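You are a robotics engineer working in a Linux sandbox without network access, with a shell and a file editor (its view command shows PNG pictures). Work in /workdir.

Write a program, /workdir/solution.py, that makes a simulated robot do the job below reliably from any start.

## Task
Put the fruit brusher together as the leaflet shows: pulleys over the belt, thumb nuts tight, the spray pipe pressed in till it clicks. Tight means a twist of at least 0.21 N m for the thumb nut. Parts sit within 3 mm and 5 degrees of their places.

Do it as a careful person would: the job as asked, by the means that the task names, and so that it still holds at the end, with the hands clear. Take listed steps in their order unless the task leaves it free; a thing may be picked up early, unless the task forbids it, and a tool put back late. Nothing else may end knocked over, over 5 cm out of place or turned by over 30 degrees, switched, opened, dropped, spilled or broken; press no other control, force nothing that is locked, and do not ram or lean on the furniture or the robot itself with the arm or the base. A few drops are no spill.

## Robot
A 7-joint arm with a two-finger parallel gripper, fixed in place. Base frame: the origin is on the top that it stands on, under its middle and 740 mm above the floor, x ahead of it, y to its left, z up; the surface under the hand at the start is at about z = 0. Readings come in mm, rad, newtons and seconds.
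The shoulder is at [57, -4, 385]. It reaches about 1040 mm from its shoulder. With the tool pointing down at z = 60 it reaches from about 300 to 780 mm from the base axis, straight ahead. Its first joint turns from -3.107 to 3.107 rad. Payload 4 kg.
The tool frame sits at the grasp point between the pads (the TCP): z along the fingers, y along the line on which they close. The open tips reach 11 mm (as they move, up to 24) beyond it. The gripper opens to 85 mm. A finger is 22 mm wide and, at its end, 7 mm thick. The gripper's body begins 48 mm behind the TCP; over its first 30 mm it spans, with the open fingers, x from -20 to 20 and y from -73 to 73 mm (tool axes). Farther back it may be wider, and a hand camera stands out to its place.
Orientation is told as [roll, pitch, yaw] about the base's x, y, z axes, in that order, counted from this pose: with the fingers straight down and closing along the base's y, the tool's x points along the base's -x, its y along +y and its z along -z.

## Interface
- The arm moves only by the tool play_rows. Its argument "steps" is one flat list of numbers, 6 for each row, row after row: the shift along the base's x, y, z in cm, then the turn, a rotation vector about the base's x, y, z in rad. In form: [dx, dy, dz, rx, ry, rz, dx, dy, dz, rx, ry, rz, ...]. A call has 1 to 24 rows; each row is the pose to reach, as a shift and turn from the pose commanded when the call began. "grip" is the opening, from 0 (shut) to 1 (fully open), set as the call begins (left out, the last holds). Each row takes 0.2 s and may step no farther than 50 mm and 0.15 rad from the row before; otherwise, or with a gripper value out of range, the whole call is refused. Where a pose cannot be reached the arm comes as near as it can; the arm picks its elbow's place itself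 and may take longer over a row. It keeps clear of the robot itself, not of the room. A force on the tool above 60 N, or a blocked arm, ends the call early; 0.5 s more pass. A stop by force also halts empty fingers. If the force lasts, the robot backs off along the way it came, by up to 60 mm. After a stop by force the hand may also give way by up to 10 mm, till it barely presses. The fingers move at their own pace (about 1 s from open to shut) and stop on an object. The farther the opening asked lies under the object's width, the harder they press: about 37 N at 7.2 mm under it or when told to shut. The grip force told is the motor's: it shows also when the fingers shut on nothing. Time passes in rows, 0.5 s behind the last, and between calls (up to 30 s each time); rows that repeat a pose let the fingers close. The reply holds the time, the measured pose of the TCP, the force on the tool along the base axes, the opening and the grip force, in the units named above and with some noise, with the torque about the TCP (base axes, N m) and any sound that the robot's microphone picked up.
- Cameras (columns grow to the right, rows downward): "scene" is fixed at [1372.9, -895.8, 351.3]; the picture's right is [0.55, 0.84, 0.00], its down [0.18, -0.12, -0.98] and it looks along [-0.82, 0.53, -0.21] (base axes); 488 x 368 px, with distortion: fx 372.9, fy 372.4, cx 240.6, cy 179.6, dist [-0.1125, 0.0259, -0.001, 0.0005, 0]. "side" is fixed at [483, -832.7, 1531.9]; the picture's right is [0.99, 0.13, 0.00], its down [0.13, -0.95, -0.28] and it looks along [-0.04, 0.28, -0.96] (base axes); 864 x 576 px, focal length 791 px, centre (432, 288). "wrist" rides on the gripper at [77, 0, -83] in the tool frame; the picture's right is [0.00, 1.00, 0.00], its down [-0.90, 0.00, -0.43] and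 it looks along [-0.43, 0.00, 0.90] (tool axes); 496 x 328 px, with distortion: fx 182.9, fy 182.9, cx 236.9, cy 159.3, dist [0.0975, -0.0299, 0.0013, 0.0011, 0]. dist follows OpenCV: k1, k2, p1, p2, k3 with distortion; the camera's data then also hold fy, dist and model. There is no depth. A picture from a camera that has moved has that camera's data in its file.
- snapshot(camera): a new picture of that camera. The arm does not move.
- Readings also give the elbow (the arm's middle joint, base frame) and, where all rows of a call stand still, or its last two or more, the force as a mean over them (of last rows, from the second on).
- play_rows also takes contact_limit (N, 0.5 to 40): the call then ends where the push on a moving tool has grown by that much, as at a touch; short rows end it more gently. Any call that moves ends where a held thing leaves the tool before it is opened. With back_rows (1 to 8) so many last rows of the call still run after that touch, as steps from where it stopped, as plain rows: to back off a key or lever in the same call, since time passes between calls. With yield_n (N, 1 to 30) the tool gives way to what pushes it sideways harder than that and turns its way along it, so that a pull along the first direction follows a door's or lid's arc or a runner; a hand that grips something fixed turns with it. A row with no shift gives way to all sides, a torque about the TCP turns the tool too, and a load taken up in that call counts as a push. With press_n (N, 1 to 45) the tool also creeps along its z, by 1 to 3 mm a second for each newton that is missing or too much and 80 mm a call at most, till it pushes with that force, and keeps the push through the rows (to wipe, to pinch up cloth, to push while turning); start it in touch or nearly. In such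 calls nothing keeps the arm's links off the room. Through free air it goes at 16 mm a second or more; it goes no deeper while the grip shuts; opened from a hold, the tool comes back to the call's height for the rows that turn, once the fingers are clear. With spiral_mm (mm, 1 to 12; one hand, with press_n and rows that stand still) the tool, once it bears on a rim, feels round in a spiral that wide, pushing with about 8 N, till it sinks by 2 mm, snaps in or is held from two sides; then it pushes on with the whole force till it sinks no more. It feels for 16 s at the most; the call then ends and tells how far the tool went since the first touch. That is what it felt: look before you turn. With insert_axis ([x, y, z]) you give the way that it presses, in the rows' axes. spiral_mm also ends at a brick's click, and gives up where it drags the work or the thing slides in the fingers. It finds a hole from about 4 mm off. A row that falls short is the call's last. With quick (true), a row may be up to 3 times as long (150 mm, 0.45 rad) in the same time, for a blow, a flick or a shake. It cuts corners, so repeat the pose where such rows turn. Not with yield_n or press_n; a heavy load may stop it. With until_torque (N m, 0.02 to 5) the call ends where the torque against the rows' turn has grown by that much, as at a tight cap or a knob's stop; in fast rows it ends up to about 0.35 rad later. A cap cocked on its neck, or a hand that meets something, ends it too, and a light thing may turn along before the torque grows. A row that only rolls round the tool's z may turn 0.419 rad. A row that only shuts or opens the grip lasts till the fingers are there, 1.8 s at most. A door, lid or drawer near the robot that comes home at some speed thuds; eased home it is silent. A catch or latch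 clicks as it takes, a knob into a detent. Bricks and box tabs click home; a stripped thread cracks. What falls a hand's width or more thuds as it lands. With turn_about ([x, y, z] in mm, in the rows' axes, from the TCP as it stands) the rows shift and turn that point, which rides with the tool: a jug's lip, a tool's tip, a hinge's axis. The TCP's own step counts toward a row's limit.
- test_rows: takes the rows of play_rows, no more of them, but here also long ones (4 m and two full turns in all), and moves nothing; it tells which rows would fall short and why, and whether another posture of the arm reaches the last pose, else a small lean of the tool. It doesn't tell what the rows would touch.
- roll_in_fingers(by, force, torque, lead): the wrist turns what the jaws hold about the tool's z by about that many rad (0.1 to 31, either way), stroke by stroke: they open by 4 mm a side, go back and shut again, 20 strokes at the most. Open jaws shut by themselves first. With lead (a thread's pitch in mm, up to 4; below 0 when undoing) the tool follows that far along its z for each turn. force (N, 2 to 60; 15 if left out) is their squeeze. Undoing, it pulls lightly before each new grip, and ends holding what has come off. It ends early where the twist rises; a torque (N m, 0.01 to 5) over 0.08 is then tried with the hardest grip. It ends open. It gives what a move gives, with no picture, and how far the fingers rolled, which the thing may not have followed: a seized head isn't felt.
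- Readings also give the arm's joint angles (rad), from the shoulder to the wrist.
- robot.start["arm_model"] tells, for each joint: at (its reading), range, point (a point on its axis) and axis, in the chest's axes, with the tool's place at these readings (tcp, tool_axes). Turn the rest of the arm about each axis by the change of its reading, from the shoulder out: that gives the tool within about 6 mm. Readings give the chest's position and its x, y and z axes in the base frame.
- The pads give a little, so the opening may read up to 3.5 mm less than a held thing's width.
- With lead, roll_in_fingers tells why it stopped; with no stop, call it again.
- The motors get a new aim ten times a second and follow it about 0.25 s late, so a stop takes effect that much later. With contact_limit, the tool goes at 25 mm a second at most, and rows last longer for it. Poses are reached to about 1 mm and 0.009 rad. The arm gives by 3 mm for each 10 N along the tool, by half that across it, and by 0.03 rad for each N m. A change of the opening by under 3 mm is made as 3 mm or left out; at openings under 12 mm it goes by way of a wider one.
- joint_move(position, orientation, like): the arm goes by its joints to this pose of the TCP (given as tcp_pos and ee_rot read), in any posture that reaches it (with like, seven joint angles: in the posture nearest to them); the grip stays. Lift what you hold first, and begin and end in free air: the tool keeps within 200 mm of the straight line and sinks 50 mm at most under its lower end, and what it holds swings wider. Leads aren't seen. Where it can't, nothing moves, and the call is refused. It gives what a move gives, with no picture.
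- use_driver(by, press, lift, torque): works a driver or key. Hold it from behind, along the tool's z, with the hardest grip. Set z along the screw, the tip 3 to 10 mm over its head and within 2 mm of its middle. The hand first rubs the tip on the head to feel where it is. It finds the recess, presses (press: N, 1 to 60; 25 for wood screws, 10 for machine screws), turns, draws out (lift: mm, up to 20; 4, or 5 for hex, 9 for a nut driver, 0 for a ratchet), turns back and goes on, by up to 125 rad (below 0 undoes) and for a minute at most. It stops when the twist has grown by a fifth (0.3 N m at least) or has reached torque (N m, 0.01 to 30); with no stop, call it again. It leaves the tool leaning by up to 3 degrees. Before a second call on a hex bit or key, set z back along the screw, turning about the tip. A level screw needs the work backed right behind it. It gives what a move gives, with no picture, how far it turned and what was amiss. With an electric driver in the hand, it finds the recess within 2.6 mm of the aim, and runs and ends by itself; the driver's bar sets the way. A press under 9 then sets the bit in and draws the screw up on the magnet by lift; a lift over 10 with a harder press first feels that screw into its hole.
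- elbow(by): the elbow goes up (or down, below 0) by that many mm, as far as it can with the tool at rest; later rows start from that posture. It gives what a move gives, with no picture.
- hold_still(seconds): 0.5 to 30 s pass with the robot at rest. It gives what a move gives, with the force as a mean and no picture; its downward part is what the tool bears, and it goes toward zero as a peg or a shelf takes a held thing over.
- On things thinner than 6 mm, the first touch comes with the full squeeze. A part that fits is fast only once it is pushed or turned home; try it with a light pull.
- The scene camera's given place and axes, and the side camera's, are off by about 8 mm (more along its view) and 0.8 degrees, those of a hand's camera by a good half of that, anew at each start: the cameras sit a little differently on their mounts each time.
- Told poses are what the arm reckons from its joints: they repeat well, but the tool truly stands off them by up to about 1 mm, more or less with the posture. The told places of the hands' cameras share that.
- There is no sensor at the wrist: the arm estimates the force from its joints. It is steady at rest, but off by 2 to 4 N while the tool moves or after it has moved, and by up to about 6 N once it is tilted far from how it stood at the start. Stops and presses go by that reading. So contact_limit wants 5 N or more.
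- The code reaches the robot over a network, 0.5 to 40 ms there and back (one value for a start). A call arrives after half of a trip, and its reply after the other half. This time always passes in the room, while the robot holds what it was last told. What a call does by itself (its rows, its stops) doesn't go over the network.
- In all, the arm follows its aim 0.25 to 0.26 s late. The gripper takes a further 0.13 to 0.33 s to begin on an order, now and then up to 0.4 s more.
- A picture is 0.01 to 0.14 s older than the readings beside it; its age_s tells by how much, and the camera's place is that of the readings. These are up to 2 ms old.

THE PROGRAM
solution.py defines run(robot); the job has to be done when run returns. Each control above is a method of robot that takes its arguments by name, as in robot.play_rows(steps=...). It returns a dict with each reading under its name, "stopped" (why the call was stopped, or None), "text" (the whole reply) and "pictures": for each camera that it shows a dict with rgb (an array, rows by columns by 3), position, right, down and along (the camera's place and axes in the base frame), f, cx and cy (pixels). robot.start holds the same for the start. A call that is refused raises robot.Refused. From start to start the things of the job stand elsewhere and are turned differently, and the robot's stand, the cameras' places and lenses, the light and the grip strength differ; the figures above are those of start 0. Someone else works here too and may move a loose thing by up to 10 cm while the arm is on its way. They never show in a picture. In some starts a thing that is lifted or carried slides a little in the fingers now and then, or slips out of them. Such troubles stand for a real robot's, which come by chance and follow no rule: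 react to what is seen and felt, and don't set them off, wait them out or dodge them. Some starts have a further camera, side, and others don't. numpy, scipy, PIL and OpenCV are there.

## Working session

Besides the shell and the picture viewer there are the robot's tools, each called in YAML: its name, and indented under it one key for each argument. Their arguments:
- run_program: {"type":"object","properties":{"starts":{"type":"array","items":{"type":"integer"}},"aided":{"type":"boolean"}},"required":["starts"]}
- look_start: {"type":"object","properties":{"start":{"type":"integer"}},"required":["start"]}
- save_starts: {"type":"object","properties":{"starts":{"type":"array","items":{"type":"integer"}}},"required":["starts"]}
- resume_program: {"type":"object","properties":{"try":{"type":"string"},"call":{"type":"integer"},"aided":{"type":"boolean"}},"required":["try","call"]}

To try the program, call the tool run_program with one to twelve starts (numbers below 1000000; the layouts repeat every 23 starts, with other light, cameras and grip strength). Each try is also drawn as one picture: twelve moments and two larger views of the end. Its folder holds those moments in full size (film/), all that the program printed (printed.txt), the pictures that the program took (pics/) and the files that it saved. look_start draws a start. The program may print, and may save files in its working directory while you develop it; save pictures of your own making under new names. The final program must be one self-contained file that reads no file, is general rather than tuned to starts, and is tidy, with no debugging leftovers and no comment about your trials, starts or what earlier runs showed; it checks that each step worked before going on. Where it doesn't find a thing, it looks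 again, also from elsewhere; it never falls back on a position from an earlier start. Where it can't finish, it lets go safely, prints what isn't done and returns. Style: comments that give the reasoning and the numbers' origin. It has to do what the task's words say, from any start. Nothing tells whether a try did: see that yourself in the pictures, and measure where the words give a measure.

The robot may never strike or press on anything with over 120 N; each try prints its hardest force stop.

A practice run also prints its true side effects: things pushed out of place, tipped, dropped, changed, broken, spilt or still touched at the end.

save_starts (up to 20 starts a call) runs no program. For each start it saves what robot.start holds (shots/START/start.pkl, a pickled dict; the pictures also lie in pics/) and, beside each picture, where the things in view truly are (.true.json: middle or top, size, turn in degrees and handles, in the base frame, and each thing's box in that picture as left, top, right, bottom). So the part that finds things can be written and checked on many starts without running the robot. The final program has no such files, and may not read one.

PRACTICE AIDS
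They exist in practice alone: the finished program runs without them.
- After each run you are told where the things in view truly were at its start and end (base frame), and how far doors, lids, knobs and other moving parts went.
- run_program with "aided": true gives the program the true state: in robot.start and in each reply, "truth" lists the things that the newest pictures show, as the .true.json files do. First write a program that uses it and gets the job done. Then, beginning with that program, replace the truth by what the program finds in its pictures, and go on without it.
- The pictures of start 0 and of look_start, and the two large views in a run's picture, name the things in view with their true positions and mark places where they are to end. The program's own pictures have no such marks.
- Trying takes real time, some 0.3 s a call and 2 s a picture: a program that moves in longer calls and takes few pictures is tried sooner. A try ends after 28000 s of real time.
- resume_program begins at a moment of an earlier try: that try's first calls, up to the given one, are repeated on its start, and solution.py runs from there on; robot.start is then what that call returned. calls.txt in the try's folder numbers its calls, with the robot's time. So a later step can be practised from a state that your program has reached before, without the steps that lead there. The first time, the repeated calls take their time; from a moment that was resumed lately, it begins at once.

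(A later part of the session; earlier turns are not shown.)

```bash
cd /workdir; cat src/c_camera.py src/d_shapes.py
```

```text
# -------------------------------------------------------------------------- the camera

CAMERA = np.array([77.0, 0.0, -83.0])  # its place in the tool's frame
# The middle of the part of the picture that the fingers leave free, as a ray in tool axes.
SIGHT = np.array([-math.sin(12 * DEG), 0.0, math.cos(12 * DEG)])


class View:
    """One picture of the hand camera.  `mount` corrects the camera's told pose."""

    def __init__(self, picture, tool, opening, mount):
        self.rgb = np.asarray(picture["rgb"], np.float32)
        axes = np.column_stack([picture["right"], picture["down"], picture["along"]])
        self.told = pose(picture["position"], orthonormal(axes))
        self.focal = np.array([picture["f"], picture.get("fy", picture["f"])])
        self.middle = np.array([picture["cx"], picture["cy"]])
        self.distortion = np.array(picture.get("dist", np.zeros(5)), float)
        self.tool, self.mount = tool, mount
        # The hand's outline in the picture, with 3 pixels to spare.
        mask = np.zeros(self.rgb.shape[:2], np.uint8)
        for solid in finger_solids(opening) + body_solids(opening)[:4]:
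            local = apply(inverse(self.camera) @ tool, skin([solid], 12))
            local = local[local[:, 2] > 0.45 * np.hypot(local[:, 0], local[:, 1])]
            outline = cv2.convexHull(self.pixels(local).astype(np.float32))
            if outline is not None:
                cv2.fillConvexPoly(mask, outline.round().astype(np.int32), 1)
        mask[[0, -1]] = mask[:, [0, -1]] = 1
        self.free = cv2.dilate(mask, np.ones((7, 7), np.uint8)) == 0

    @property
    def camera(self):
        return self.told @ self.mount

    @property
    def eye(self):
        return self.camera[:3, 3]

    def pixels(self, local):
        """Where points in the camera's own axes show (OpenCV's model of the lens)."""
        depth = np.maximum(local[..., 2], 1e-3)
        x, y = local[..., 0] / depth, local[..., 1] / depth
        k1, k2, p1, p2, k3 = self.distortion
        square = np.minimum(x * x + y * y, 3.0)  # the model folds back beyond the corners
        gain = 1 + square * (k1 + square * (k2 + square * k3))
        return np.stack([x * gain + 2 * p1 * x * y + p2 * (square + 2 * x * x),
                         y * gain + p1 * (square + 2 * y * y) + 2 * p2 * x * y],
                        -1) * self.focal + self.middle

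    def project(self, points):
        return self.pixels(apply(inverse(self.camera), points))

    def lookup(self, image, pixels):
        """Nearest values of a picture-sized array; what lies outside gets the border's."""
        column = np.clip(pixels[..., 0] + 0.5, 0, image.shape[1] - 1).astype(int)
        row = np.clip(pixels[..., 1] + 0.5, 0, image.shape[0] - 1).astype(int)
        return image[row, column]

    def sees(self, points):
        return self.lookup(self.free, self.project(points))

    def gradients(self):
        """Products of the colour gradients (xx, xy, yy), which tell an edge's direction."""
        smooth = cv2.GaussianBlur(self.rgb, (0, 0), 0.7)
        gx, gy = (cv2.Sobel(smooth, cv2.CV_32F, *order, scale=1 / 8) for order in ((1, 0), (0, 1)))
        return np.stack([(gx * gx).sum(2), (gx * gy).sum(2), (gy * gy).sum(2)], -1)

    def edges(self, shape, place, others=None):
        """The shape's visible edge points: places, pixels and normals in the picture."""
        eye = apply(inverse(place), self.eye)
        samples = shape.edges(eye)
        points = apply(place, samples[:, :3])
        keep = self.sees(points)
        keep[keep] = ~shape.opaque.hide(samples[keep, :3], eye)
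        if others is not None:
            keep[keep] = ~others.hide(points[keep], self.eye)
        points, tangents = points[keep], samples[keep, 3:] @ place[:3, :3].T
        # An edge that points at the camera has no direction in the picture.
        keep = np.abs((unit(points - self.eye) * tangents).sum(1)) < 0.95
        points, tangents = points[keep], tangents[keep]
        pixels = self.project(points)
        normals = unit(self.project(points + 0.3 * tangents) - pixels)[:, ::-1] * [1, -1]
        return points, pixels, normals

    def find_edges(self, pixels, normals, reach):
        """How far along each normal the nearest clear edge lies, and how strong it is."""
        steps = np.arange(-reach - 1, reach + 1.01, 0.5)
        line = pixels[:, None] + steps[None, :, None] * normals[:, None]
        sideways = (normals[:, ::-1] * [1, -1])[:, None]
        profile = sum(cv2.remap(self.rgb, (line + k * sideways).astype(np.float32), None,
                                cv2.INTER_CUBIC) for k in (-1, 0, 1)) / 3
        slope = np.linalg.norm(profile[:, 2:] - profile[:, :-2], axis=2)
        steps, inner = steps[2:-2], slope[:, 1:-1]
        merit = inner * (inner >= slope[:, :-2]) * (inner >= slope[:, 2:])
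        merit *= np.exp(-(steps / reach) ** 2)
        best, rows = merit.argmax(1), np.arange(len(pixels))
        a, b, c = (slope[rows, best + k] for k in range(3))
        offset = steps[best] + 0.25 * (a - c) / np.minimum(a + c - 2 * b, -1e-6)
        return offset, b * (merit.max(1) > 0)


EDGE = 9.0  # grey levels per pixel: above the camera's grain and the wood's figure


class Match:
    """A shape's edges in one view, held against the picture."""

    def __init__(self, view, shape, place, others, reach):
        self.points, pixels, normals = view.edges(shape, place, others)
        self.count = len(pixels)
        offset, strength = (view.find_edges(pixels, normals, reach) if self.count
                            else (np.zeros(0), np.zeros(0)))
        clear = strength > EDGE
        self.points, pixels, normals = self.points[clear], pixels[clear], normals[clear]
        self.offset = offset[clear]
        self.hits = int((np.abs(self.offset) < 0.8).sum())
        self.slope = np.stack([((view.project(self.points + 0.1 * axis) - pixels) * normals).sum(1)
                               for axis in (X, Y, Z)], 1) / 0.1

    def jacobian(self, frame):
        """Pixels along the normals per shift along and turn about the axes of `frame`."""
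        moment = np.cross(self.points - frame[:3, 3], self.slope)
        return np.c_[self.slope @ frame[:3, :3], moment @ frame[:3, :3]]


def robust_step(jacobian, offset, sigma, so_far, reach):
    """Least squares that discounts stray edges, with a prior of `sigma` on the whole change.

    An edge counts as good to half a pixel, since neighbours on one line err alike.
    """
    step, prior = np.zeros(len(sigma)), 0.25 / np.square(sigma)
    for _ in range(6):
        weight = 1 / (1 + ((offset - jacobian @ step) / (reach / 5)) ** 2)
        step = np.linalg.solve(jacobian.T @ (jacobian * weight[:, None]) + np.diag(prior),
                               jacobian.T @ (weight * offset) - prior * so_far)
    return step


def nudge(change):
    return pose(change[:3], rot(change[3:6]))


def fit(views, shape, place, sigma, others=None, reaches=(3, 2, 1.5), about=None):
    """Move a shape till its edges lie on those in the views.

    `sigma` tells how far it may shift along and turn about the axes of `about` (its own
    if left out).  Gives the pose and the share of the edge points that found an edge.
    """
    about = place if about is None else about
    local, change = inverse(about) @ place, np.zeros(6)
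    for reach in reaches:
        matches = [Match(view, shape, place, others, reach) for view in views]
        jacobian = np.concatenate([m.jacobian(about) for m in matches])
        offset = np.concatenate([m.offset for m in matches])
        step = robust_step(jacobian, offset, sigma, change, reach)
        change += step
        about = about @ nudge(step)
        place = about @ local
    return place, agreement(views, shape, place, others)


def agreement(views, shape, place, others=None):
    """The share of visible edge points that lie on an edge; low, too, if few are visible."""
    matches = [Match(view, shape, place, others, 1.5) for view in views]
    return sum(m.hits for m in matches) / max(sum(m.count for m in matches), 25)


def search(views, shape, places, span, others=None, plane=(X, Y)):
    """The best of these poses by edge strength, each tried at shifts of up to `span` in a plane."""
    pixel = min(np.linalg.norm(v.eye - places[0][:3, 3]) / v.focal[0] for v in views)
    ticks = np.linspace(-span, span, 2 * math.ceil(span / (1.3 * pixel)) + 1)
    shifts = np.array(list(itertools.product(ticks, ticks)))
    best, best_place = -1.0, places[0]
    for place in places:
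        total, count = np.zeros(len(shifts)), 0
        for view in views:
            points, pixels, normals = view.edges(shape, place, others)
            slopes = np.array([view.project(points + axis) - pixels for axis in plane])
            xx, xy, yy = np.moveaxis(view.lookup(
                view.gradients, pixels + np.einsum("sa,anp->snp", shifts, slopes)), -1, 0)
            nx, ny = normals.T
            across = np.maximum(xx * nx * nx + 2 * xy * nx * ny + yy * ny * ny, 0)
            strength = np.sqrt(across) - 0.5 * np.sqrt(np.maximum(xx + yy - across, 0))
            total += (strength / (np.abs(strength) + 1.5 * EDGE)).sum(1)
            count += len(points)
        total /= max(count, 25)
        if total.max() > best:
            best, best_place = total.max(), pose(shifts[total.argmax()] @ plane) @ place
    return best_place


def calibrate(views, shape, place):
    """Fit a fixed shape's pose and the camera's mount together.  Changes the mount in place.

    The mount is told to about 5 mm and 0.5 degrees.  Each view may also be off by the 0.4 mm
    that the arm's own reckoning differs with its posture.
    """
    sigma = np.r_[10, 10, 0.25, 0.002, 0.002, 0.1, [5] * 3, [0.01] * 3, [0.4] * 3 * len(views)]
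    change, mount = np.zeros(len(sigma)), views[0].mount
    # Each view starts from its own best shift, lest it take one face of a wall for the other.
    change[12:] = np.ravel([search([view], shape, [place], 18)[:3, 3] - place[:3, 3]
                            for view in views])
    for reach in (4, 4, 3, 3, 2, 1.5, 1.5):
        rows, offsets = [], []
        for i, view in enumerate(views):
            match = Match(view, shape, pose(change[12:].reshape(-1, 3)[i]) @ place, None, reach)
            own = np.zeros((len(match.offset), len(views), 3))
            own[:, i] = match.slope
            rows.append(np.c_[match.jacobian(place), -match.jacobian(view.camera),
                              own.reshape(len(own), 3 * len(views))])
            offsets.append(match.offset)
        step = robust_step(np.concatenate(rows), np.concatenate(offsets), sigma, change, reach)
        change += step
        place = place @ nudge(step)
        mount[:] = mount @ nudge(step[6:])
    return place


# ---------------------------------------------------------------------------- the parts

def line(a, b, count):
    """Edge samples (place and direction) on a straight edge."""
    a, b = np.array(a, float), np.array(b, float)
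    t = (np.arange(count)[:, None] + 1) / (count + 1)
    return np.c_[a + t * (b - a), np.tile(unit(b - a), (count, 1))]


def ring(centre, radius, count, first=X, second=Y):
    angle = np.arange(count)[:, None] * 2 * math.pi / count
    return np.c_[centre + radius * (np.cos(angle) * first + np.sin(angle) * second),
                 np.cos(angle) * second - np.sin(angle) * first]


def flanks(a, b, radius, count, eye):
    """Edge samples on the two lines along which the eye sees a cylinder's outline."""
    a, b = np.array(a, float), np.array(b, float)
    along = unit(b - a)
    toward = eye - a - along * ((eye - a) @ along)
    cosine = min(radius / max(np.linalg.norm(toward), 1e-6), 1.0)
    toward = unit(toward + 1e-9)
    sideways = np.cross(along, toward) * math.sqrt(1 - cosine ** 2)
    offsets = [radius * (cosine * toward + side * sideways) for side in (-1, 1)]
    return np.concatenate([line(a + offset, b + offset, count) for offset in offsets])


def mirrored(edges, signs=((1, 1, 1), (-1, 1, 1), (1, -1, 1), (-1, -1, 1))):
    """The edges of one quarter, repeated in the other three."""
    return [edge * np.tile(sign, 2) for edge in edges for sign in signs]


class Shape:
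    """What a thing looks like and what room it takes, in its own frame.

    For a loose part, `patch` is the length and width of the spot of colour that it makes from
    above, and `rests` are the poses it can lie in, the usual one first, with that spot's
    middle over the origin.  `middle` is the point of the part that makes the spot.
    """

    def __init__(self, name, solids, sharp, cylinders=(), room=None, colour="pale",
                 patch=None, middle=(0, 0, 0), rests=()):
        self.name, self.colour, self.cylinders = name, colour, cylinders
        self.solids = solids
        self.opaque = Solids(solids)
        self.room = solids if room is None else room  # a plainer hull, for clearance
        self.sharp = np.concatenate(sharp)
        self.patch, self.middle = patch, np.array(middle, float)
        self.rests = [pose(Z * height, rot(np.multiply(tilt, DEG))) @ pose(-self.middle)
                      for height, tilt in rests]

    def points(self):
        return skin(self.room, 7)

    def edges(self, eye):
        return np.concatenate([self.sharp] + [flanks(*c, eye) for c in self.cylinders])


# The frame's origin is on the table between its two studs; y points to the belt, and the
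# sockets for the pipe are at -x.
NOTCHES = (-87.0, -29.0, 29.0, 87.0)
PLATE_TOP, WALL_Y, WALL_TOP, NOTCH_FLOOR = 6.4, 85.0, 75.0, 45.0
STUD_TOP, SOCKET_X, SOCKET_TOP = 105.3, -134.0, 79.5


def frame_shape():
    solids, sharp, cylinders = [box((-149, 124), (-102, 121), (0, 6.4))], [], []
    ends = [-122] + [x + side * 10.5 for x in NOTCHES for side in (-1, 1)] + [122]
    for y in (-WALL_Y, WALL_Y):
        faces = (y - 5, y + 5)
        solids.append(box((-122, 122), faces, (0, NOTCH_FLOOR)))
        for a, b in zip(ends[::2], ends[1::2]):  # the five teeth, with 1.9 mm chamfers
            solids.append(box((a, b), faces, (NOTCH_FLOOR - 1, WALL_TOP)))
            for face in faces:
                sharp.append(line((a + 2, face, WALL_TOP), (b - 2, face, WALL_TOP), 6))
                sharp += [line((x, face, NOTCH_FLOOR), (x, face, WALL_TOP - 3), 4) for x in (a, b)]
            for x in (a + 1.9 * (a > -122), b - 1.9 * (b < 122)):
                sharp.append(line((x, faces[0], WALL_TOP), (x, faces[1], WALL_TOP), 2))
        for x in NOTCHES:
            for side in (-1, 1):
                sharp.append(line((x - 10.5, y + 5 * side, NOTCH_FLOOR),
                                  (x + 10.5, y + 5 * side, NOTCH_FLOOR), 4))
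        for face in faces:
            sharp.append(line((-122, face, 6.4), (122, face, 6.4), 16))
            sharp.append(line((122, face, 6.4), (122, face, NOTCH_FLOOR), 5))
        socket = (SOCKET_X, y, 10), (SOCKET_X, y, SOCKET_TOP)
        solids += [rod(*socket, 11), rod((0, y, WALL_TOP), (0, y, STUD_TOP), 4)]
        solids += [rod((x, y, WALL_TOP), (x, y, 86.3), 3) for x in (-58, 58)]
        sharp += [ring(socket[1], 11, 16), ring(socket[1], 8.3, 12), ring((0, y, STUD_TOP), 3, 8)]
        sharp += [ring((x, math.copysign(60, y), 7.4), 4.2, 6) for x in (-135.2, 110)]  # screws
        cylinders += [(*socket, 11, 6), ((0, y, 92), (0, y, STUD_TOP - 2), 4, 4)]
    solids.append(box((-110, 110), (102, 117), (0, 50.5)))  # the belt
    for (x0, x1), (y0, y1), z, count in (((-149.2, 124.2), (-102.1, 121.2), 6.4, 18),
                                         ((-110, 110), (102, 117), 50.5, 3)):
        sharp += [line((x0, y, z), (x1, y, z), 20) for y in (y0, y1)]
        sharp += [line((x, y0, z), (x, y1, z), count) for x in (x0, x1)]
    return Shape("frame", solids, sharp, cylinders, colour="green")


def block_shape():
    """28 x 19 x 30 from its foot: grooves for the wall in its ends, a slot for the axle on top."""
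    solids = [box((-10, 10), (-9.5, 9.5), (0, 16))]
    for sx in (-1, 1):
        solids.append(box((4.5 * sx, 10 * sx), (-9.5, 9.5), (0, 30)))
        solids += [box((9 * sx, 14 * sx), (5.5 * sy, 9.5 * sy), (0, 30)) for sy in (-1, 1)]
    quarter = [line((14, 9.5, 0), (14, 9.5, 30), 7), line((14, 5.5, 0), (14, 5.5, 30), 5),
               line((4.5, 9.5, 16), (4.5, 9.5, 29), 4), line((0, 9.5, 16), (4.5, 9.5, 16), 1),
               line((5.9, 0, 30), (5.9, 9.5, 30), 3), line((5, 9.5, 30), (14, 9.5, 30), 4),
               line((0, 9.5, 0), (14, 9.5, 0), 4)]
    for z in (0, 30):
        quarter += [line((14, 5.5, z), (14, 9.5, z), 1), line((10, 5.5, z), (14, 5.5, z), 1),
                    line((10, 0, z), (10, 5.5, z), 2)]
    return Shape("bearing block", solids, mirrored(quarter),
                 room=[box((-14, 14), (-9.5, 9.5), (0, 30))], patch=(22, 22), middle=(0, 0, 15),
                 rests=[(15, 0 * X), (9.5, 90 * X), (14, 90 * Y), (15, 180 * X)])


# The rack's share of one roller: a floor, and two rails with notches for the axle.
RACK_AXLE = 32.6
RACK = [box((-50, 50), (-94, 94), (-RACK_AXLE, -26))]
RACK += [box((-50, 50), (side * 76, side * 94), (-RACK_AXLE, 6)) for side in (-1, 1)]


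def roller_shape(name, colour):
    """From the middle of its body, with y along the axle toward the pulley."""
    parts = [(-67.3, 67.3, 26), (-74, 74, 9), (-96, 102, 4), (102, 116, 13)]
    solids = [rod(Y * a, Y * b, radius) for a, b, radius in parts]
    sharp = [ring(Y * y, radius, count, X, Z) for y, radius, count in
             ((-67.3, 25, 28), (67.3, 25, 28), (-96, 3.7, 8), (102, 13, 16), (116, 13, 16))]
    cylinders = [(Y * -65, Y * 65, 26, 20), (Y * -96, Y * -75, 4, 6), (Y * 75, Y * 102, 4, 6),
                 (Y * 102, Y * 116, 13, 4)]
    return Shape(name, solids, sharp, cylinders, colour=colour, patch=(135, 50),
                 rests=[(RACK_AXLE, -90 * Z), (26, -90 * Z)])


def bar_shape():
    """220 x 20 x 16 from its foot, with holes for the stud and the two pins."""
    quarter = [line((110, 10, 0), (110, 10, 16), 2)]
    sharp = []
    for z in (0, 16):
        quarter += [line((0, 10, z), (110, 10, z), 14), line((110, 0, z), (110, 10, z), 3)]
        sharp += [ring((x, 0, z), radius, 10) for x, radius in ((-58, 3.9), (0, 4.7), (58, 3.9))]
    return Shape("clamp bar", [box((-110, 110), (-10, 10), (0, 16))], sharp + mirrored(quarter),
                 patch=(220, 20), middle=(0, 0, 8), rests=[(8, 0 * X), (10, 90 * X)])


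def nut_shape():
    """An eight-sided knob, 29.7 across its flats (these face x and y), on a round collar."""
    corners = [16.1 * rot(Z * (k + 0.5) * 45 * DEG) @ X for k in range(9)]
    sharp = [ring((0, 0, 23), 3.9, 10), ring((0, 0, 0), 3.9, 10), ring((0, 0, 0), 11, 16)]
    for a, b in zip(corners, corners[1:]):
        sharp += [line(a + z * Z, b + z * Z, 4) for z in (9, 23)] + [line(a + 9 * Z, a + 23 * Z, 2)]
    collar = rod((0, 0, 0), (0, 0, 9.5), 11)
    slabs = [moved(turn(Z, k * 45 * DEG), [box((-14.85, 14.85), (-6.15, 6.15), (9, 23))])[0]
             for k in range(4)]
    return Shape("thumb nut", slabs + [collar], sharp,
                 room=[rod((0, 0, 0), (0, 0, 23), 15.5)], colour="red", patch=(26, 26),
                 middle=(0, 0, 15), rests=[(15, 0 * X), (8, 180 * X), (14.85, 90 * X)])


PIPE_LEG = 96.0      # from the crossbar's axis down to the legs' ends
PIPE_STORED = 100.0  # the crossbar's height while the legs are in the stand
PIPE_STAND = [box((-23, 23), (-108, 108), (-PIPE_STORED, 23 - PIPE_STORED))]


def pipe_shape():
    """From the middle of its crossbar, which runs along y; legs and nozzles point down."""
    cylinders, solids = [((0, -66, 0), (0, 66, 0), 6, 24)], [rod((0, -85, 0), (0, 85, 0), 6)]
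    for side in (-1, 1):
        leg = (0, side * WALL_Y, -18), (0, side * WALL_Y, -PIPE_LEG + 14)
        cylinders.append((*leg, 6, 12))
        solids.append(rod((0, side * WALL_Y, -6), (0, side * WALL_Y, -PIPE_LEG), 6))
        for angle in np.arange(1, 5) * 18 * DEG:  # the bend, of radius 16.5
            at = np.array([0, side * (68.5 + 16.5 * math.cos(angle)), 16.5 * (math.sin(angle) - 1)])
            along = np.array([0, -side * math.sin(angle), math.cos(angle)])
            cylinders.append((at - along, at + along, 6, 1))
    nozzles = [((0, y, -7), (0, y, -16)) for y in (-45, 0, 45)]
    cylinders += [(*nozzle, 3.7, 2) for nozzle in nozzles]
    hiding = [rod((0, -70, 0), (0, 70, 0), 6)]
    hiding += [rod((0, y, -16), (0, y, -PIPE_LEG), 6) for y in (-WALL_Y, WALL_Y)]
    return Shape("spray pipe", hiding, [ring(end, 3, 4) for _, end in nozzles], cylinders,
                 room=solids + [rod(*nozzle, 4) for nozzle in nozzles], patch=(160, 10),
                 rests=[(PIPE_STORED, 90 * Z), (6, rotvec(turn(Z, 90 * DEG) @ turn(Y, 90 * DEG)) / DEG)])


LEAN = 60 * DEG


def on_leaflet(u, v):
    """A point of the leaflet's face, u to the right of its lower edge's middle and v up it."""
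    return np.array([u, v * math.cos(LEAN), 4.7 + v * math.sin(LEAN)])


def leaflet_shape():
    """A board of 420 x 300 that leans back on a prop.  It faces -y."""
    corners = [on_leaflet(u, v) for u, v in ((-210, 0), (210, 0), (210, 300), (-210, 300))]
    sharp = [line(a, b, 30) for a, b in zip(corners, corners[1:] + corners[:1])]
    board = moved(shift(0, 0, 4.7) @ turn(X, LEAN), [box((-210, 210), (0, 300), (-6, 0))])
    return Shape("leaflet", board, sharp, room=board + [box((-150, 150), (90, 230), (0, 140))])


FRAME, BLOCK, BAR, NUT = frame_shape(), block_shape(), bar_shape(), nut_shape()
BRUSH, SPONGE = roller_shape("brush roller", "blue"), roller_shape("sponge roller", "yellow")
PIPE, LEAFLET = pipe_shape(), leaflet_shape()


class Handling:
    """How a part is gripped and put in.

    jaws: axes of the part along which the fingers may close, with its width there.
    sink: the fingers aim at a point this far under its top, and reach on by one of `bites`.
    offsets: how far along the part that point may lie.
    rolls, pitches, skews (degrees): the hand may lean toward a finger (on round parts), lean
        along the jaws, and stand askew, which leaves the part's turn in the fingers unsure.
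    twins: turns of the part that make no difference.
    entry: the way from the first possible touch down to the seat.
    drop: the height over the seat at which it is let go.
    steepest: the most that the hand should lean when it puts the part in.
    """

    def __init__(self, jaws, sink, bites, twins, entry, offsets=(0,), rolls=(0,),
                 pitches=(0, 13, 26, 39, 50, 58, 65), skews=(0,), drop=0.0, steepest=90, holder=()):
        self.jaws, self.sink, self.bites, self.offsets = jaws, sink, bites, offsets
        self.rolls, self.pitches, self.skews = (
            sorted({sign * angle * DEG for angle in angles for sign in (1, -1)})
            for angles in (rolls, pitches, skews))
        self.twins, self.entry, self.drop = twins, entry, drop
        self.steepest, self.holder = steepest * DEG, list(holder)


def turns(axis, count):
    return [turn(axis, k * 2 * math.pi / count) for k in range(count)]


ROLLING = Handling([(X, 52)], 26, (8, 4), turns(Y, 72), 14, offsets=(0, 25, -25),
                   rolls=range(0, 61, 10), pitches=(0, 15, 30), holder=RACK)
HANDLING = {
    BLOCK: Handling([(Y, 19), (X, 28), (Z, 30)], 9, (9, 4, -1), turns(Z, 2), 30,
                    skews=(0, 12, 24, 36), steepest=27),
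    BRUSH: ROLLING,
    SPONGE: ROLLING,
    # The rollers' ends leave room only for a shallow grip, so the bar falls the last 3 mm.
    BAR: Handling([(Y, 20)], 4, (4, 2), turns(Z, 2), 30.3, offsets=(0, 30, -30, 60, -60),
                  skews=(0, 12), drop=3, steepest=14),
    # The nut slides over the stud's tip and meets the thread 7 mm above the bar.
    NUT: Handling([(t[:3, 0], 29.7) for t in turns(Z, 8)[:4]], 7, (7, 3), turns(Z, 8), 14.3,
                  skews=(0, 12), drop=7, steepest=1),
    # The fingers go between two nozzles.
    PIPE: Handling([(X, 12), (Z, 12)], 6, (7.5, 3.5), turns(Z, 2), PIPE_LEG - 74,
                   offsets=(23, -23), rolls=range(0, 61, 10), pitches=(0, 15, 30),
                   holder=PIPE_STAND),
}
COUNTS = {BRUSH: 2, SPONGE: 2, PIPE: 1, BAR: 2, NUT: 2, BLOCK: 8}  # large ones first


class Thing:
    """One of the parts, and where it was last seen."""

    def __init__(self, shape, place):
        self.shape, self.place, self.handling = shape, place, HANDLING[shape]
        self.fitted = False

    @property
    def middle(self):
        return apply(self.place, self.shape.middle)
```

```bash
cd /workdir; cat src/e_finding.py
```

```text
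# ----------------------------------------------------------------------- finding things

CELL = 2.5  # mm per cell of a top view: about one pixel from the survey's height


def ramp(value, low, high):
    return np.clip((value - low) / (high - low), 0, 1)


@functools.lru_cache(maxsize=64)
def colour_map(view, colour):
    """How much each pixel has of a colour, 0 to 1.  Ratios make it blind to brightness."""
    r, g, b = np.moveaxis(np.log(cv2.GaussianBlur(view.rgb, (0, 0), 0.6) + 8), -1, 0)
    green = ramp(g - r, 0.06, 0.2) * ramp(g - b, -0.1, 0.03)
    if colour == "green":
        return green
    if colour == "blue":
        return ramp(b - r, 0.3, 0.6) * ramp(b - g, 0.15, 0.35)
    if colour == "red":
        return ramp((r - g) - 1.3 * (g - b), 0.08, 0.3) * ramp(r - b, 0.1, 0.3)
    if colour == "yellow":
        return ramp((g - b) - 1.5 * (r - g), 0.15, 0.45)
    # Pale is whatever is less orange than this picture's wood, which cancels a colour cast.
    wooden = view.free & (r - b > 0.27) & (r - g > 0.1) & (g - b > 0.1) & (r - b < 1) & (g > 3.9)
    if wooden.sum() < 500:
        return np.zeros_like(r)
    warmth, light = np.median((r - b)[wooden]), np.median(g[wooden])
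    return (ramp(warmth - (r - b), 0.1, 0.3) * ramp(g - light, -0.7, -0.35)
            * ramp(warmth - (r - b), 1.0, 0.8) * (1 - green))


def top_view(views, colour, origin, xs, ys, height, known=None):
    """A level slice through the room: in each cell, how far the views agree on the colour.

    A thing shows at its true place from every side only in a slice through it.  Views count
    by their sharpness, and not where `known` solids hide the cell.
    Gives the slice and the pose of its first cell.
    """
    corner = origin @ shift(xs[0], ys[0], height)
    size = round((xs[1] - xs[0]) / CELL), round((ys[1] - ys[0]) / CELL)
    columns, rows = np.meshgrid(np.arange(size[0]), np.arange(size[1]))
    cells = apply(corner, np.stack([columns, rows, 0 * rows], -1) * CELL)
    coarse = cells[1::4, 1::4]
    total, weights = np.zeros(rows.shape, np.float32), np.zeros(rows.shape, np.float32)
    for view in views:
        rays = coarse - view.eye
        weight = (300 / np.linalg.norm(rays, axis=-1)) ** 3 * view.sees(coarse)
        seen = weight > 0
        if known is not None:
            weight[seen] *= ~known.hide(coarse[seen], view.eye)
        pixels = view.project(cells).astype(np.float32)
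        weight = cv2.resize(weight.astype(np.float32), size) * view.lookup(view.free, pixels)
        total += weight * cv2.remap(colour_map(view, colour), pixels, None, cv2.INTER_LINEAR)
        weights += weight
    return total / (weights + 0.01), corner


def patches(image, corner, size, rim, least):
    """Poses of the patches of this length and width that stand out from their rim, best first."""
    height, width = image.shape
    inner = tuple(2 * round(s / CELL / 2) + 1 for s in size)
    outer = tuple(s + 2 * round(rim / CELL) for s in inner)
    share = inner[0] * inner[1] / (outer[0] * outer[1])
    side = math.ceil(math.hypot(height, width))
    best, best_yaw = np.zeros_like(image), np.zeros_like(image)
    # Turn in steps that move the patch's ends by a third of its width; a square needs none.
    count = 1 if size[0] == size[1] else max(12, math.ceil(math.pi * size[0] / size[1] * 1.5))
    for yaw in np.arange(count) * math.pi / count:
        warp = cv2.getRotationMatrix2D((width / 2, height / 2), yaw / DEG, 1)
        warp[:, 2] += (side - width) / 2, (side - height) / 2
        turned = cv2.warpAffine(image, warp, (side, side))
        score = (cv2.blur(turned, inner) - cv2.blur(turned, outer)) / (1 - share)
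        score = cv2.warpAffine(score, warp, (width, height), flags=cv2.WARP_INVERSE_MAP | 1)
        best_yaw[score > best] = yaw
        best = np.maximum(best, score)
    while best.max() > least:
        row, column = map(int, np.unravel_index(best.argmax(), best.shape))
        yaw = float(best_yaw[row, column])
        yield corner @ upright(column * CELL, row * CELL, 0, yaw)
        around = ((column, row), (inner[0] + min(inner) / 2, inner[1] + min(inner) / 2), yaw / DEG)
        cv2.fillConvexPoly(best, cv2.boxPoints(around).round().astype(np.int32), 0)


LEVEL = (5, 5, 0.3, 1e-4, 1e-4, 0.2)  # freedom of a thing that stands on the table


def best_views(views, point, count, others=None):
    """The nearest few views in which the point and its surroundings are in plain sight."""
    probes = point + 12 * np.array([X, -X, Y, -Y, 0 * Z])

    def plain(view):
        seen = view.sees(probes)
        if others is not None:
            seen &= ~others.hide(probes, view.eye)
        return seen.sum() >= 4

    nearest = sorted(views, key=lambda view: np.linalg.norm(view.eye - point))
    return list(itertools.islice(filter(plain, nearest), count))


def find_frame(views):
    """The frame's pose, or None.  Its green gives a place, its edges must then bear it out."""
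    image, corner = top_view(views, "green", np.eye(4), (-400, 1000), (-950, 950), 25)
    for patch in itertools.islice(patches(image, corner, (260, 200), 50, 0.3), 3):
        near = best_views(views, patch[:3, 3], 2)
        if not near:
            continue
        places = [patch @ upright(0, 0, -25, (quarter * 90 + k * 3) * DEG)
                  for quarter in range(4) for k in range(-4, 5)]
        place = search(near, FRAME, places, 40)
        place, share = fit(near, FRAME, place, (9, 9, 5, 0.01, 0.01, 0.1), reaches=(5, 3, 2, 1.5))
        # The frame is nearly alike from both ends; only the belt settles which is which.
        belt = apply(place, line((-100, 110, 50), (100, 110, 50), 20)[:, :3])
        red = max(view.lookup(colour_map(view, "red"), view.project(belt)).mean() for view in near)
        if share > 0.5 and red > 0.25:
            return upright(place[0, 3], place[1, 3], 0, yaw_of(place))
    return None


def find_leaflet(views, frame):
    """The leaflet's pose, or None.  It stands somewhere behind the belt and faces the frame."""
    known = Solids(moved(frame, FRAME.solids) + STAND)
    image, corner = top_view(views, "pale", frame, (-480, 400), (100, 420), 8, known)
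    best = 0.4, None
    for patch in itertools.islice(patches(image, corner, (410, 50), 25, 0.12), 5):
        yaw = wrap(yaw_of(inverse(frame) @ patch), math.pi)
        x, y, _ = apply(inverse(frame), patch[:3, 3])
        places = [frame @ upright(x, y, 0, yaw + k * DEG) @ shift(0, -25, 0) for k in range(-5, 6)]
        place = search(views, LEAFLET, places, 35, known)
        place, share = fit(views, LEAFLET, place, (9, 9, 0.5, 0.01, 1e-3, 0.1), known, (5, 3, 2, 1.5))
        if share > best[0]:
            best = share, place
    return best[1]


def read_leaflet(views, leaflet, others):
    """The rollers in their order from the sockets on, or None if that is not plain to see.

    The last panel shows the brusher from above with the sockets on the left; the rollers are
    four stripes 19 mm apart in it.
    """
    stripes = [apply(leaflet, [on_leaflet(127.5 + 19 * k + du, v) for du in (-3, 0, 3)
                               for v in range(48, 78, 6)]) for k in range(4)]
    for view in best_views(views, stripes[2][7], 3, others):
        if not view.sees(np.concatenate(stripes)).all():
            continue
        colours = [view.lookup(view.rgb, view.project(stripe)).mean(0) + 8 for stripe in stripes]
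        warmth = np.array([math.log(r / b) for r, _, b in colours])
        if (warmth > 0.5).sum() == 2 and (warmth < 0.1).sum() == 2:
            return [SPONGE if w > 0.5 else BRUSH for w in warmth]
    return None


SURE, LIKELY = 0.72, 0.52  # shares of a part's edge points that must lie on edges


def locate(views, shape, spot, span, others, rests):
    """The pose of a loose part that lies near this spot in one of these rests, and its share.

    A long part lies about along the spot's x axis, a small one may be turned any way.
    """
    turns = np.arange(0, 180, 12) if shape.patch[0] == shape.patch[1] else np.arange(-6, 7, 3)
    best, best_place = -1.0, None
    for rest in rests:
        for half in (0, 180):
            places = [spot @ turn(Z, (half + angle) * DEG) @ rest for angle in turns]
            place = search(views, shape, places, span, others)
            place, share = fit(views, shape, place, LEVEL, others, (2.5, 2, 1.5),
                               about=place @ inverse(rest))
            share -= 0.08 * (rest is not shape.rests[0])  # it takes a fall to lie otherwise
            if share > best:
                best, best_place = share, place
        if best > SURE:
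            break
    return best_place, best


def on_ground(frame, spot):
    """The spot, set on the table or, if it is over that, on the frame's plate."""
    x, y, _ = apply(inverse(frame), spot[:3, 3])
    over_plate = -149 < x < 124 and -102 < y < 121
    return upright(spot[0, 3], spot[1, 3], PLATE_TOP * over_plate, yaw_of(spot))


def find_parts(views, shape, frame, area, solids, count):
    """Up to `count` parts of this shape, clear of the known solids, in an area round the frame."""
    known, found = Solids(solids), []
    # One slice, just under the parts' tops, serves all the rests that are about as high.
    heights = [max(0.8 * apply(rest, shape.points)[:, 2].max(), rest[2, 3]) for rest in shape.rests]
    groups = [shape.rests] if np.ptp(heights) < 15 else [[rest] for rest in shape.rests]
    for rests, height in zip(groups, heights):
        image, corner = top_view(views, shape.colour, frame, *area, height, known)
        # Taking away what is much wider than the part rids the slice of the floor.
        width = round((shape.patch[1] + 30) / CELL)
        image = cv2.morphologyEx(image, cv2.MORPH_TOPHAT, np.ones((width, width)))
        spots = (on_ground(frame, patch) for patch in patches(image, corner, shape.patch, 8, 0.15))
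        spots = (spot for spot in spots if known.clearance(apply(spot, [(0, 0, 12)])) > 3)
        for spot in itertools.islice(spots, 2 * count + 6):
            near = best_views(views, spot[:3, 3] + height * Z, 3, known)
            if near and sum(share > SURE for share, _ in found) < count + 2:
                found.append(locate(near, shape, spot, 10, known, rests)[::-1])
    parts = []
    for share, place in sorted(found, key=lambda f: -f[0]):
        core = apply(place, shape.middle + 0.8 * (shape.points - shape.middle))
        if share > LIKELY and len(parts) < count and Solids(solids).clearance(core) > 0:
            parts.append((place, share))
            solids = solids + moved(place, shape.room)
    return parts
```

```bash
cd /workdir; cat src/f_planning.py
```

```text
# ----------------------------------------------------------------------------- planning

TABLE = [box((-1500, 1500), (-1500, 1500), (-50, 0))]
ROOM = 20.0  # clearance on the way between two places; the arm lags and cuts corners


class Load:
    """What sweeps through the room with the tool: the hand, and a part in it if there is one."""

    def __init__(self, opening, shape=None, grip=None):
        self.hand = hand_points(round(opening))
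        self.all = self.hand
        if shape is not None:
            self.all = np.r_[self.hand, apply(inverse(grip), shape.points)]


def in_reach(tool):
    """The wrist must be within the arm's span, and not so near that the elbow is at its end."""
    return 275 < wrist_span(tool) < ARM_SPAN


def trace(kinematics, joints, path, obstacles):
    """The joints at the path's end, or None if the arm cannot follow it with its links clear."""
    for tool in path:
        joints = kinematics.solve(joints, tool)
        if joints is None:
            return None
        if obstacles.clearance(kinematics.link_points(joints), 60) < LINK_RADIUS + 5:
            return None
    return joints


def route(kinematics, start, joints, goal, load, obstacles, floor=30.0):
    """The lowest free path from start to goal and the joints at its end, or None.

    It also keeps clear of the height `floor`, under which things may be that aren't known.
    """
    def gaps(tool):
        points = apply(tool, load.all)
        return np.array([obstacles.clearance(points, ROOM), points[:, 2].min() - floor])

    ends = [(tool, gaps(tool)) for tool in (start, goal)]

    def free(tool):
        # Near an end the path need not have more room than that end has.
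        need = [np.minimum(gap - 0.5 + 0.2 * apart(tool, end)[0], ROOM) for end, gap in ends]
        return (gaps(tool) >= np.minimum(*need)).all()

    for rise, bulge in ((0, 0), (1, 0), (25, 0), (50, 0), (80, 0), (120, 0), (80, 50), (120, -50),
                        (170, 0), (150, 100), (230, 0), (300, 0)):
        path = swing(start, joints, goal, rise, bulge)
        if not all(map(in_reach, path[1:])):
            continue
        steps = (straight(a, b, 24, 0.08) for a, b in zip([start] + path, path))
        if all(map(free, itertools.chain.from_iterable(steps))):
            arrived = trace(kinematics, joints, path, obstacles)
            if arrived is not None:
                return path, arrived
    return None


def viewpoints(target, distance, twist=0.0, outward=12 * DEG, sideways=0.0):
    """Tool poses that show the target from this distance, nearest to the wished-for first."""
    bearing = polar(pose(target, DOWN))[0]
    changes = itertools.product(range(-50, 51, 10), (0, -20, 20), (0, -50, 50))
    for lean, side, spin in sorted(changes, key=lambda c: abs(c[0]) + 1.2 * abs(c[1]) + abs(c[2])):
        tool = from_polar([bearing, 0, 0, wrap(twist + spin * DEG), sideways + side * DEG,
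                           -outward - lean * DEG])
        tool[:3, 3] = target - tool[:3, :3] @ (CAMERA + distance * SIGHT)
        if in_reach(tool):
            yield tool


BACK = 55.0   # the hand looks at a part from this far back along its fingers
PEEK = 12.0   # a held part is measured this far above its first possible touch
RELEASE = 8.0  # the fingers open by this much to let go
RISE = 45.0   # a part is lifted by this much before it is carried off


def raised(tool, height):
    return shift(0, 0, height) @ tool


def backed(tool, distance):
    return tool @ shift(0, 0, -distance)


def lean_of(tool):
    return math.acos(np.clip(-tool[2, 2], -1, 1))


def strain(tool):
    """How unhandy a pose is: leaning, wound up in the wrist, or at the end of the reach."""
    return ((lean_of(tool) / 0.5) ** 2 + (polar(tool)[3] / 2.6) ** 4
            + max(0, wrist_span(tool) - 690) / 25)


class Grasp:
    """A way to hold a part: `grip` is the tool's pose in the part's frame."""

    def __init__(self, thing, tool, width, cost, square):
        self.thing, self.grip = thing, inverse(thing.place) @ tool
        self.width, self.cost, self.square = width, cost, square
        self.opening = self.escape = None  # the planner fills these in

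    @property
    def tool(self):
        return self.thing.place @ self.grip

    @property
    def lift(self):
        """Straight up out of the notches of a rack, then on with a step aside if need be."""
        return [pose(share * self.escape) @ raised(self.tool, height)
                for share, height in ((0, 15), (0.65, 17), (1, RISE))]

    @property
    def load(self):
        return Load(self.width, self.thing.shape, self.grip)


def grasps(thing):
    """The grasps that are within reach, the handiest first."""
    handling, result = thing.handling, []
    top = apply(thing.place, thing.shape.points)[:, 2].max()
    for axis, width in handling.jaws:
        closing = thing.place[:3, :3] @ axis
        if abs(closing[2]) > 0.3:
            continue
        yaw = math.atan2(-closing[0], closing[1])
        for flip, skew, roll, pitch in itertools.product(
                (0, math.pi), handling.skews, handling.rolls, handling.pitches):
            axes = rot(Z * (yaw + flip + skew)) @ rot(X * roll) @ rot(Y * pitch) @ DOWN
            for (k, bite), offset in itertools.product(enumerate(handling.bites), handling.offsets):
                point = np.r_[thing.middle[:2], top - handling.sink] + offset * np.cross(Z, closing)
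                tool = pose(point + axes[:, 2] * (bite - finger_tip(width)), axes)
                if in_reach(tool):
                    cost = strain(tool) + 0.7 * k + abs(offset) / 20 + abs(skew) / 0.1
                    result.append(Grasp(thing, tool, width, cost + width / 50, skew == 0))
    return sorted(result, key=lambda grasp: grasp.cost)


class Planner:
    """Plans how one part gets from where it lies to one of several goals."""

    def __init__(self, kinematics, thing, scenery, holders):
        self.kinematics, self.thing = kinematics, thing
        self.scenery = Solids(scenery)
        self.others = Solids(scenery + holders + TABLE)
        self.itself = Solids(moved(thing.place, thing.shape.room))
        self.all = Solids(scenery + holders + TABLE + moved(thing.place, thing.shape.room))

    def clear(self, tools, points, margin, solids=None):
        return all(in_reach(tool) and (solids or self.others).clearance(
            apply(tool, points), margin + 1) >= margin for tool in tools)

    def can_take(self, grasp):
        """Whether the hand gets to the part and away with it; settles the opening and escape."""
        way = [backed(grasp.tool, distance) for distance in np.linspace(0, BACK, 5)]
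        if not self.clear(way[:1], hand_points(round(grasp.width)), 2):
            return False
        across = apply(inverse(grasp.grip), self.thing.shape.points)
        across = 2 * np.abs(across[np.abs(across[:, 0]) < 15, 1]).max()
        for gap in (9, 6.5, 4):
            grasp.opening = round(min(across, grasp.width + 16) + 2 * gap)
            hand = hand_points(grasp.opening)
            if self.clear(way, hand, 2.5) and self.clear(way, hand, 2, self.itself):
                break
        else:
            return False
        load = grasp.load
        for grasp.escape in 12 * np.array([0 * X, X, -X, Y, -Y]):
            way = straight(*grasp.lift[1:], 7)
            if self.clear(way, load.hand, 2) and self.clear(way, load.all, 2, self.scenery):
                return True
        return False

    def can_put(self, grasp, goal):
        """Whether the hand gets down to the goal with the part, opens there and comes away."""
        tool = goal @ grasp.grip
        down = [raised(tool, height) for height in (0, 15, 30, 50, 75)]
        away = [backed(tool, distance) for distance in np.linspace(0, BACK, 5)]
        return (self.clear(away, hand_points(round(grasp.width + RELEASE)), 1.2)
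                and self.clear(down, hand_points(round(grasp.width)), 1.2))

    def carry(self, grasp, start, joints, goal, height):
        """The path that brings the held part to this height over the goal, or None."""
        tool = goal @ grasp.grip
        high = raised(tool, height + 25)
        way = route(self.kinematics, start, joints, high, grasp.load, self.others)
        if way and trace(self.kinematics, way[1], straight(high, tool) + [backed(tool, BACK)],
                         self.others) is not None:
            return way[0] + straight(high, raised(tool, height), 13)
        return None

    def best_goals(self, grasp, goals, count):
        """The handiest few of these (cost, goal) pairs that suit the grasp, with their full costs."""
        ranked = [(cost + strain(goal @ grasp.grip), goal) for cost, goal in goals
                  if (goal @ grasp.grip)[2, 2] < 0.05 and in_reach(goal @ grasp.grip)]
        ranked.sort(key=lambda pair: pair[0])
        return list(itertools.islice((p for p in ranked if self.can_put(grasp, p[1])), count))

    def plan(self, start, joints, candidates, goals_for, height):
        """A grasp, the path to where it is looked at, and a goal; or None."""
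        takeable = filter(self.can_take, candidates)
        for _ in range(3):
            batch = [(grasp, self.best_goals(grasp, goals_for(grasp), 3))
                     for grasp in itertools.islice(takeable, 10)]
            batch = [(grasp, goals) for grasp, goals in batch if goals]
            for grasp, goals in sorted(batch, key=lambda pair: pair[0].cost + pair[1][0][0]):
                path, lifted = self.reach_for(grasp, start, joints)
                for _, goal in goals if path else []:
                    if self.carry(grasp, grasp.lift[-1], lifted, goal, height):
                        return grasp, path, goal
        return None

    def reach_for(self, grasp, start, joints):
        """The path to where the part is looked at, and the joints once it is lifted."""
        hover = backed(grasp.tool, BACK)
        way = route(self.kinematics, start, joints, hover, Load(grasp.opening), self.all)
        lifted = trace(self.kinematics, way[1], straight(hover, grasp.tool) + grasp.lift,
                       self.others) if way else None
        return (None, None) if lifted is None else (way[0], lifted)
```

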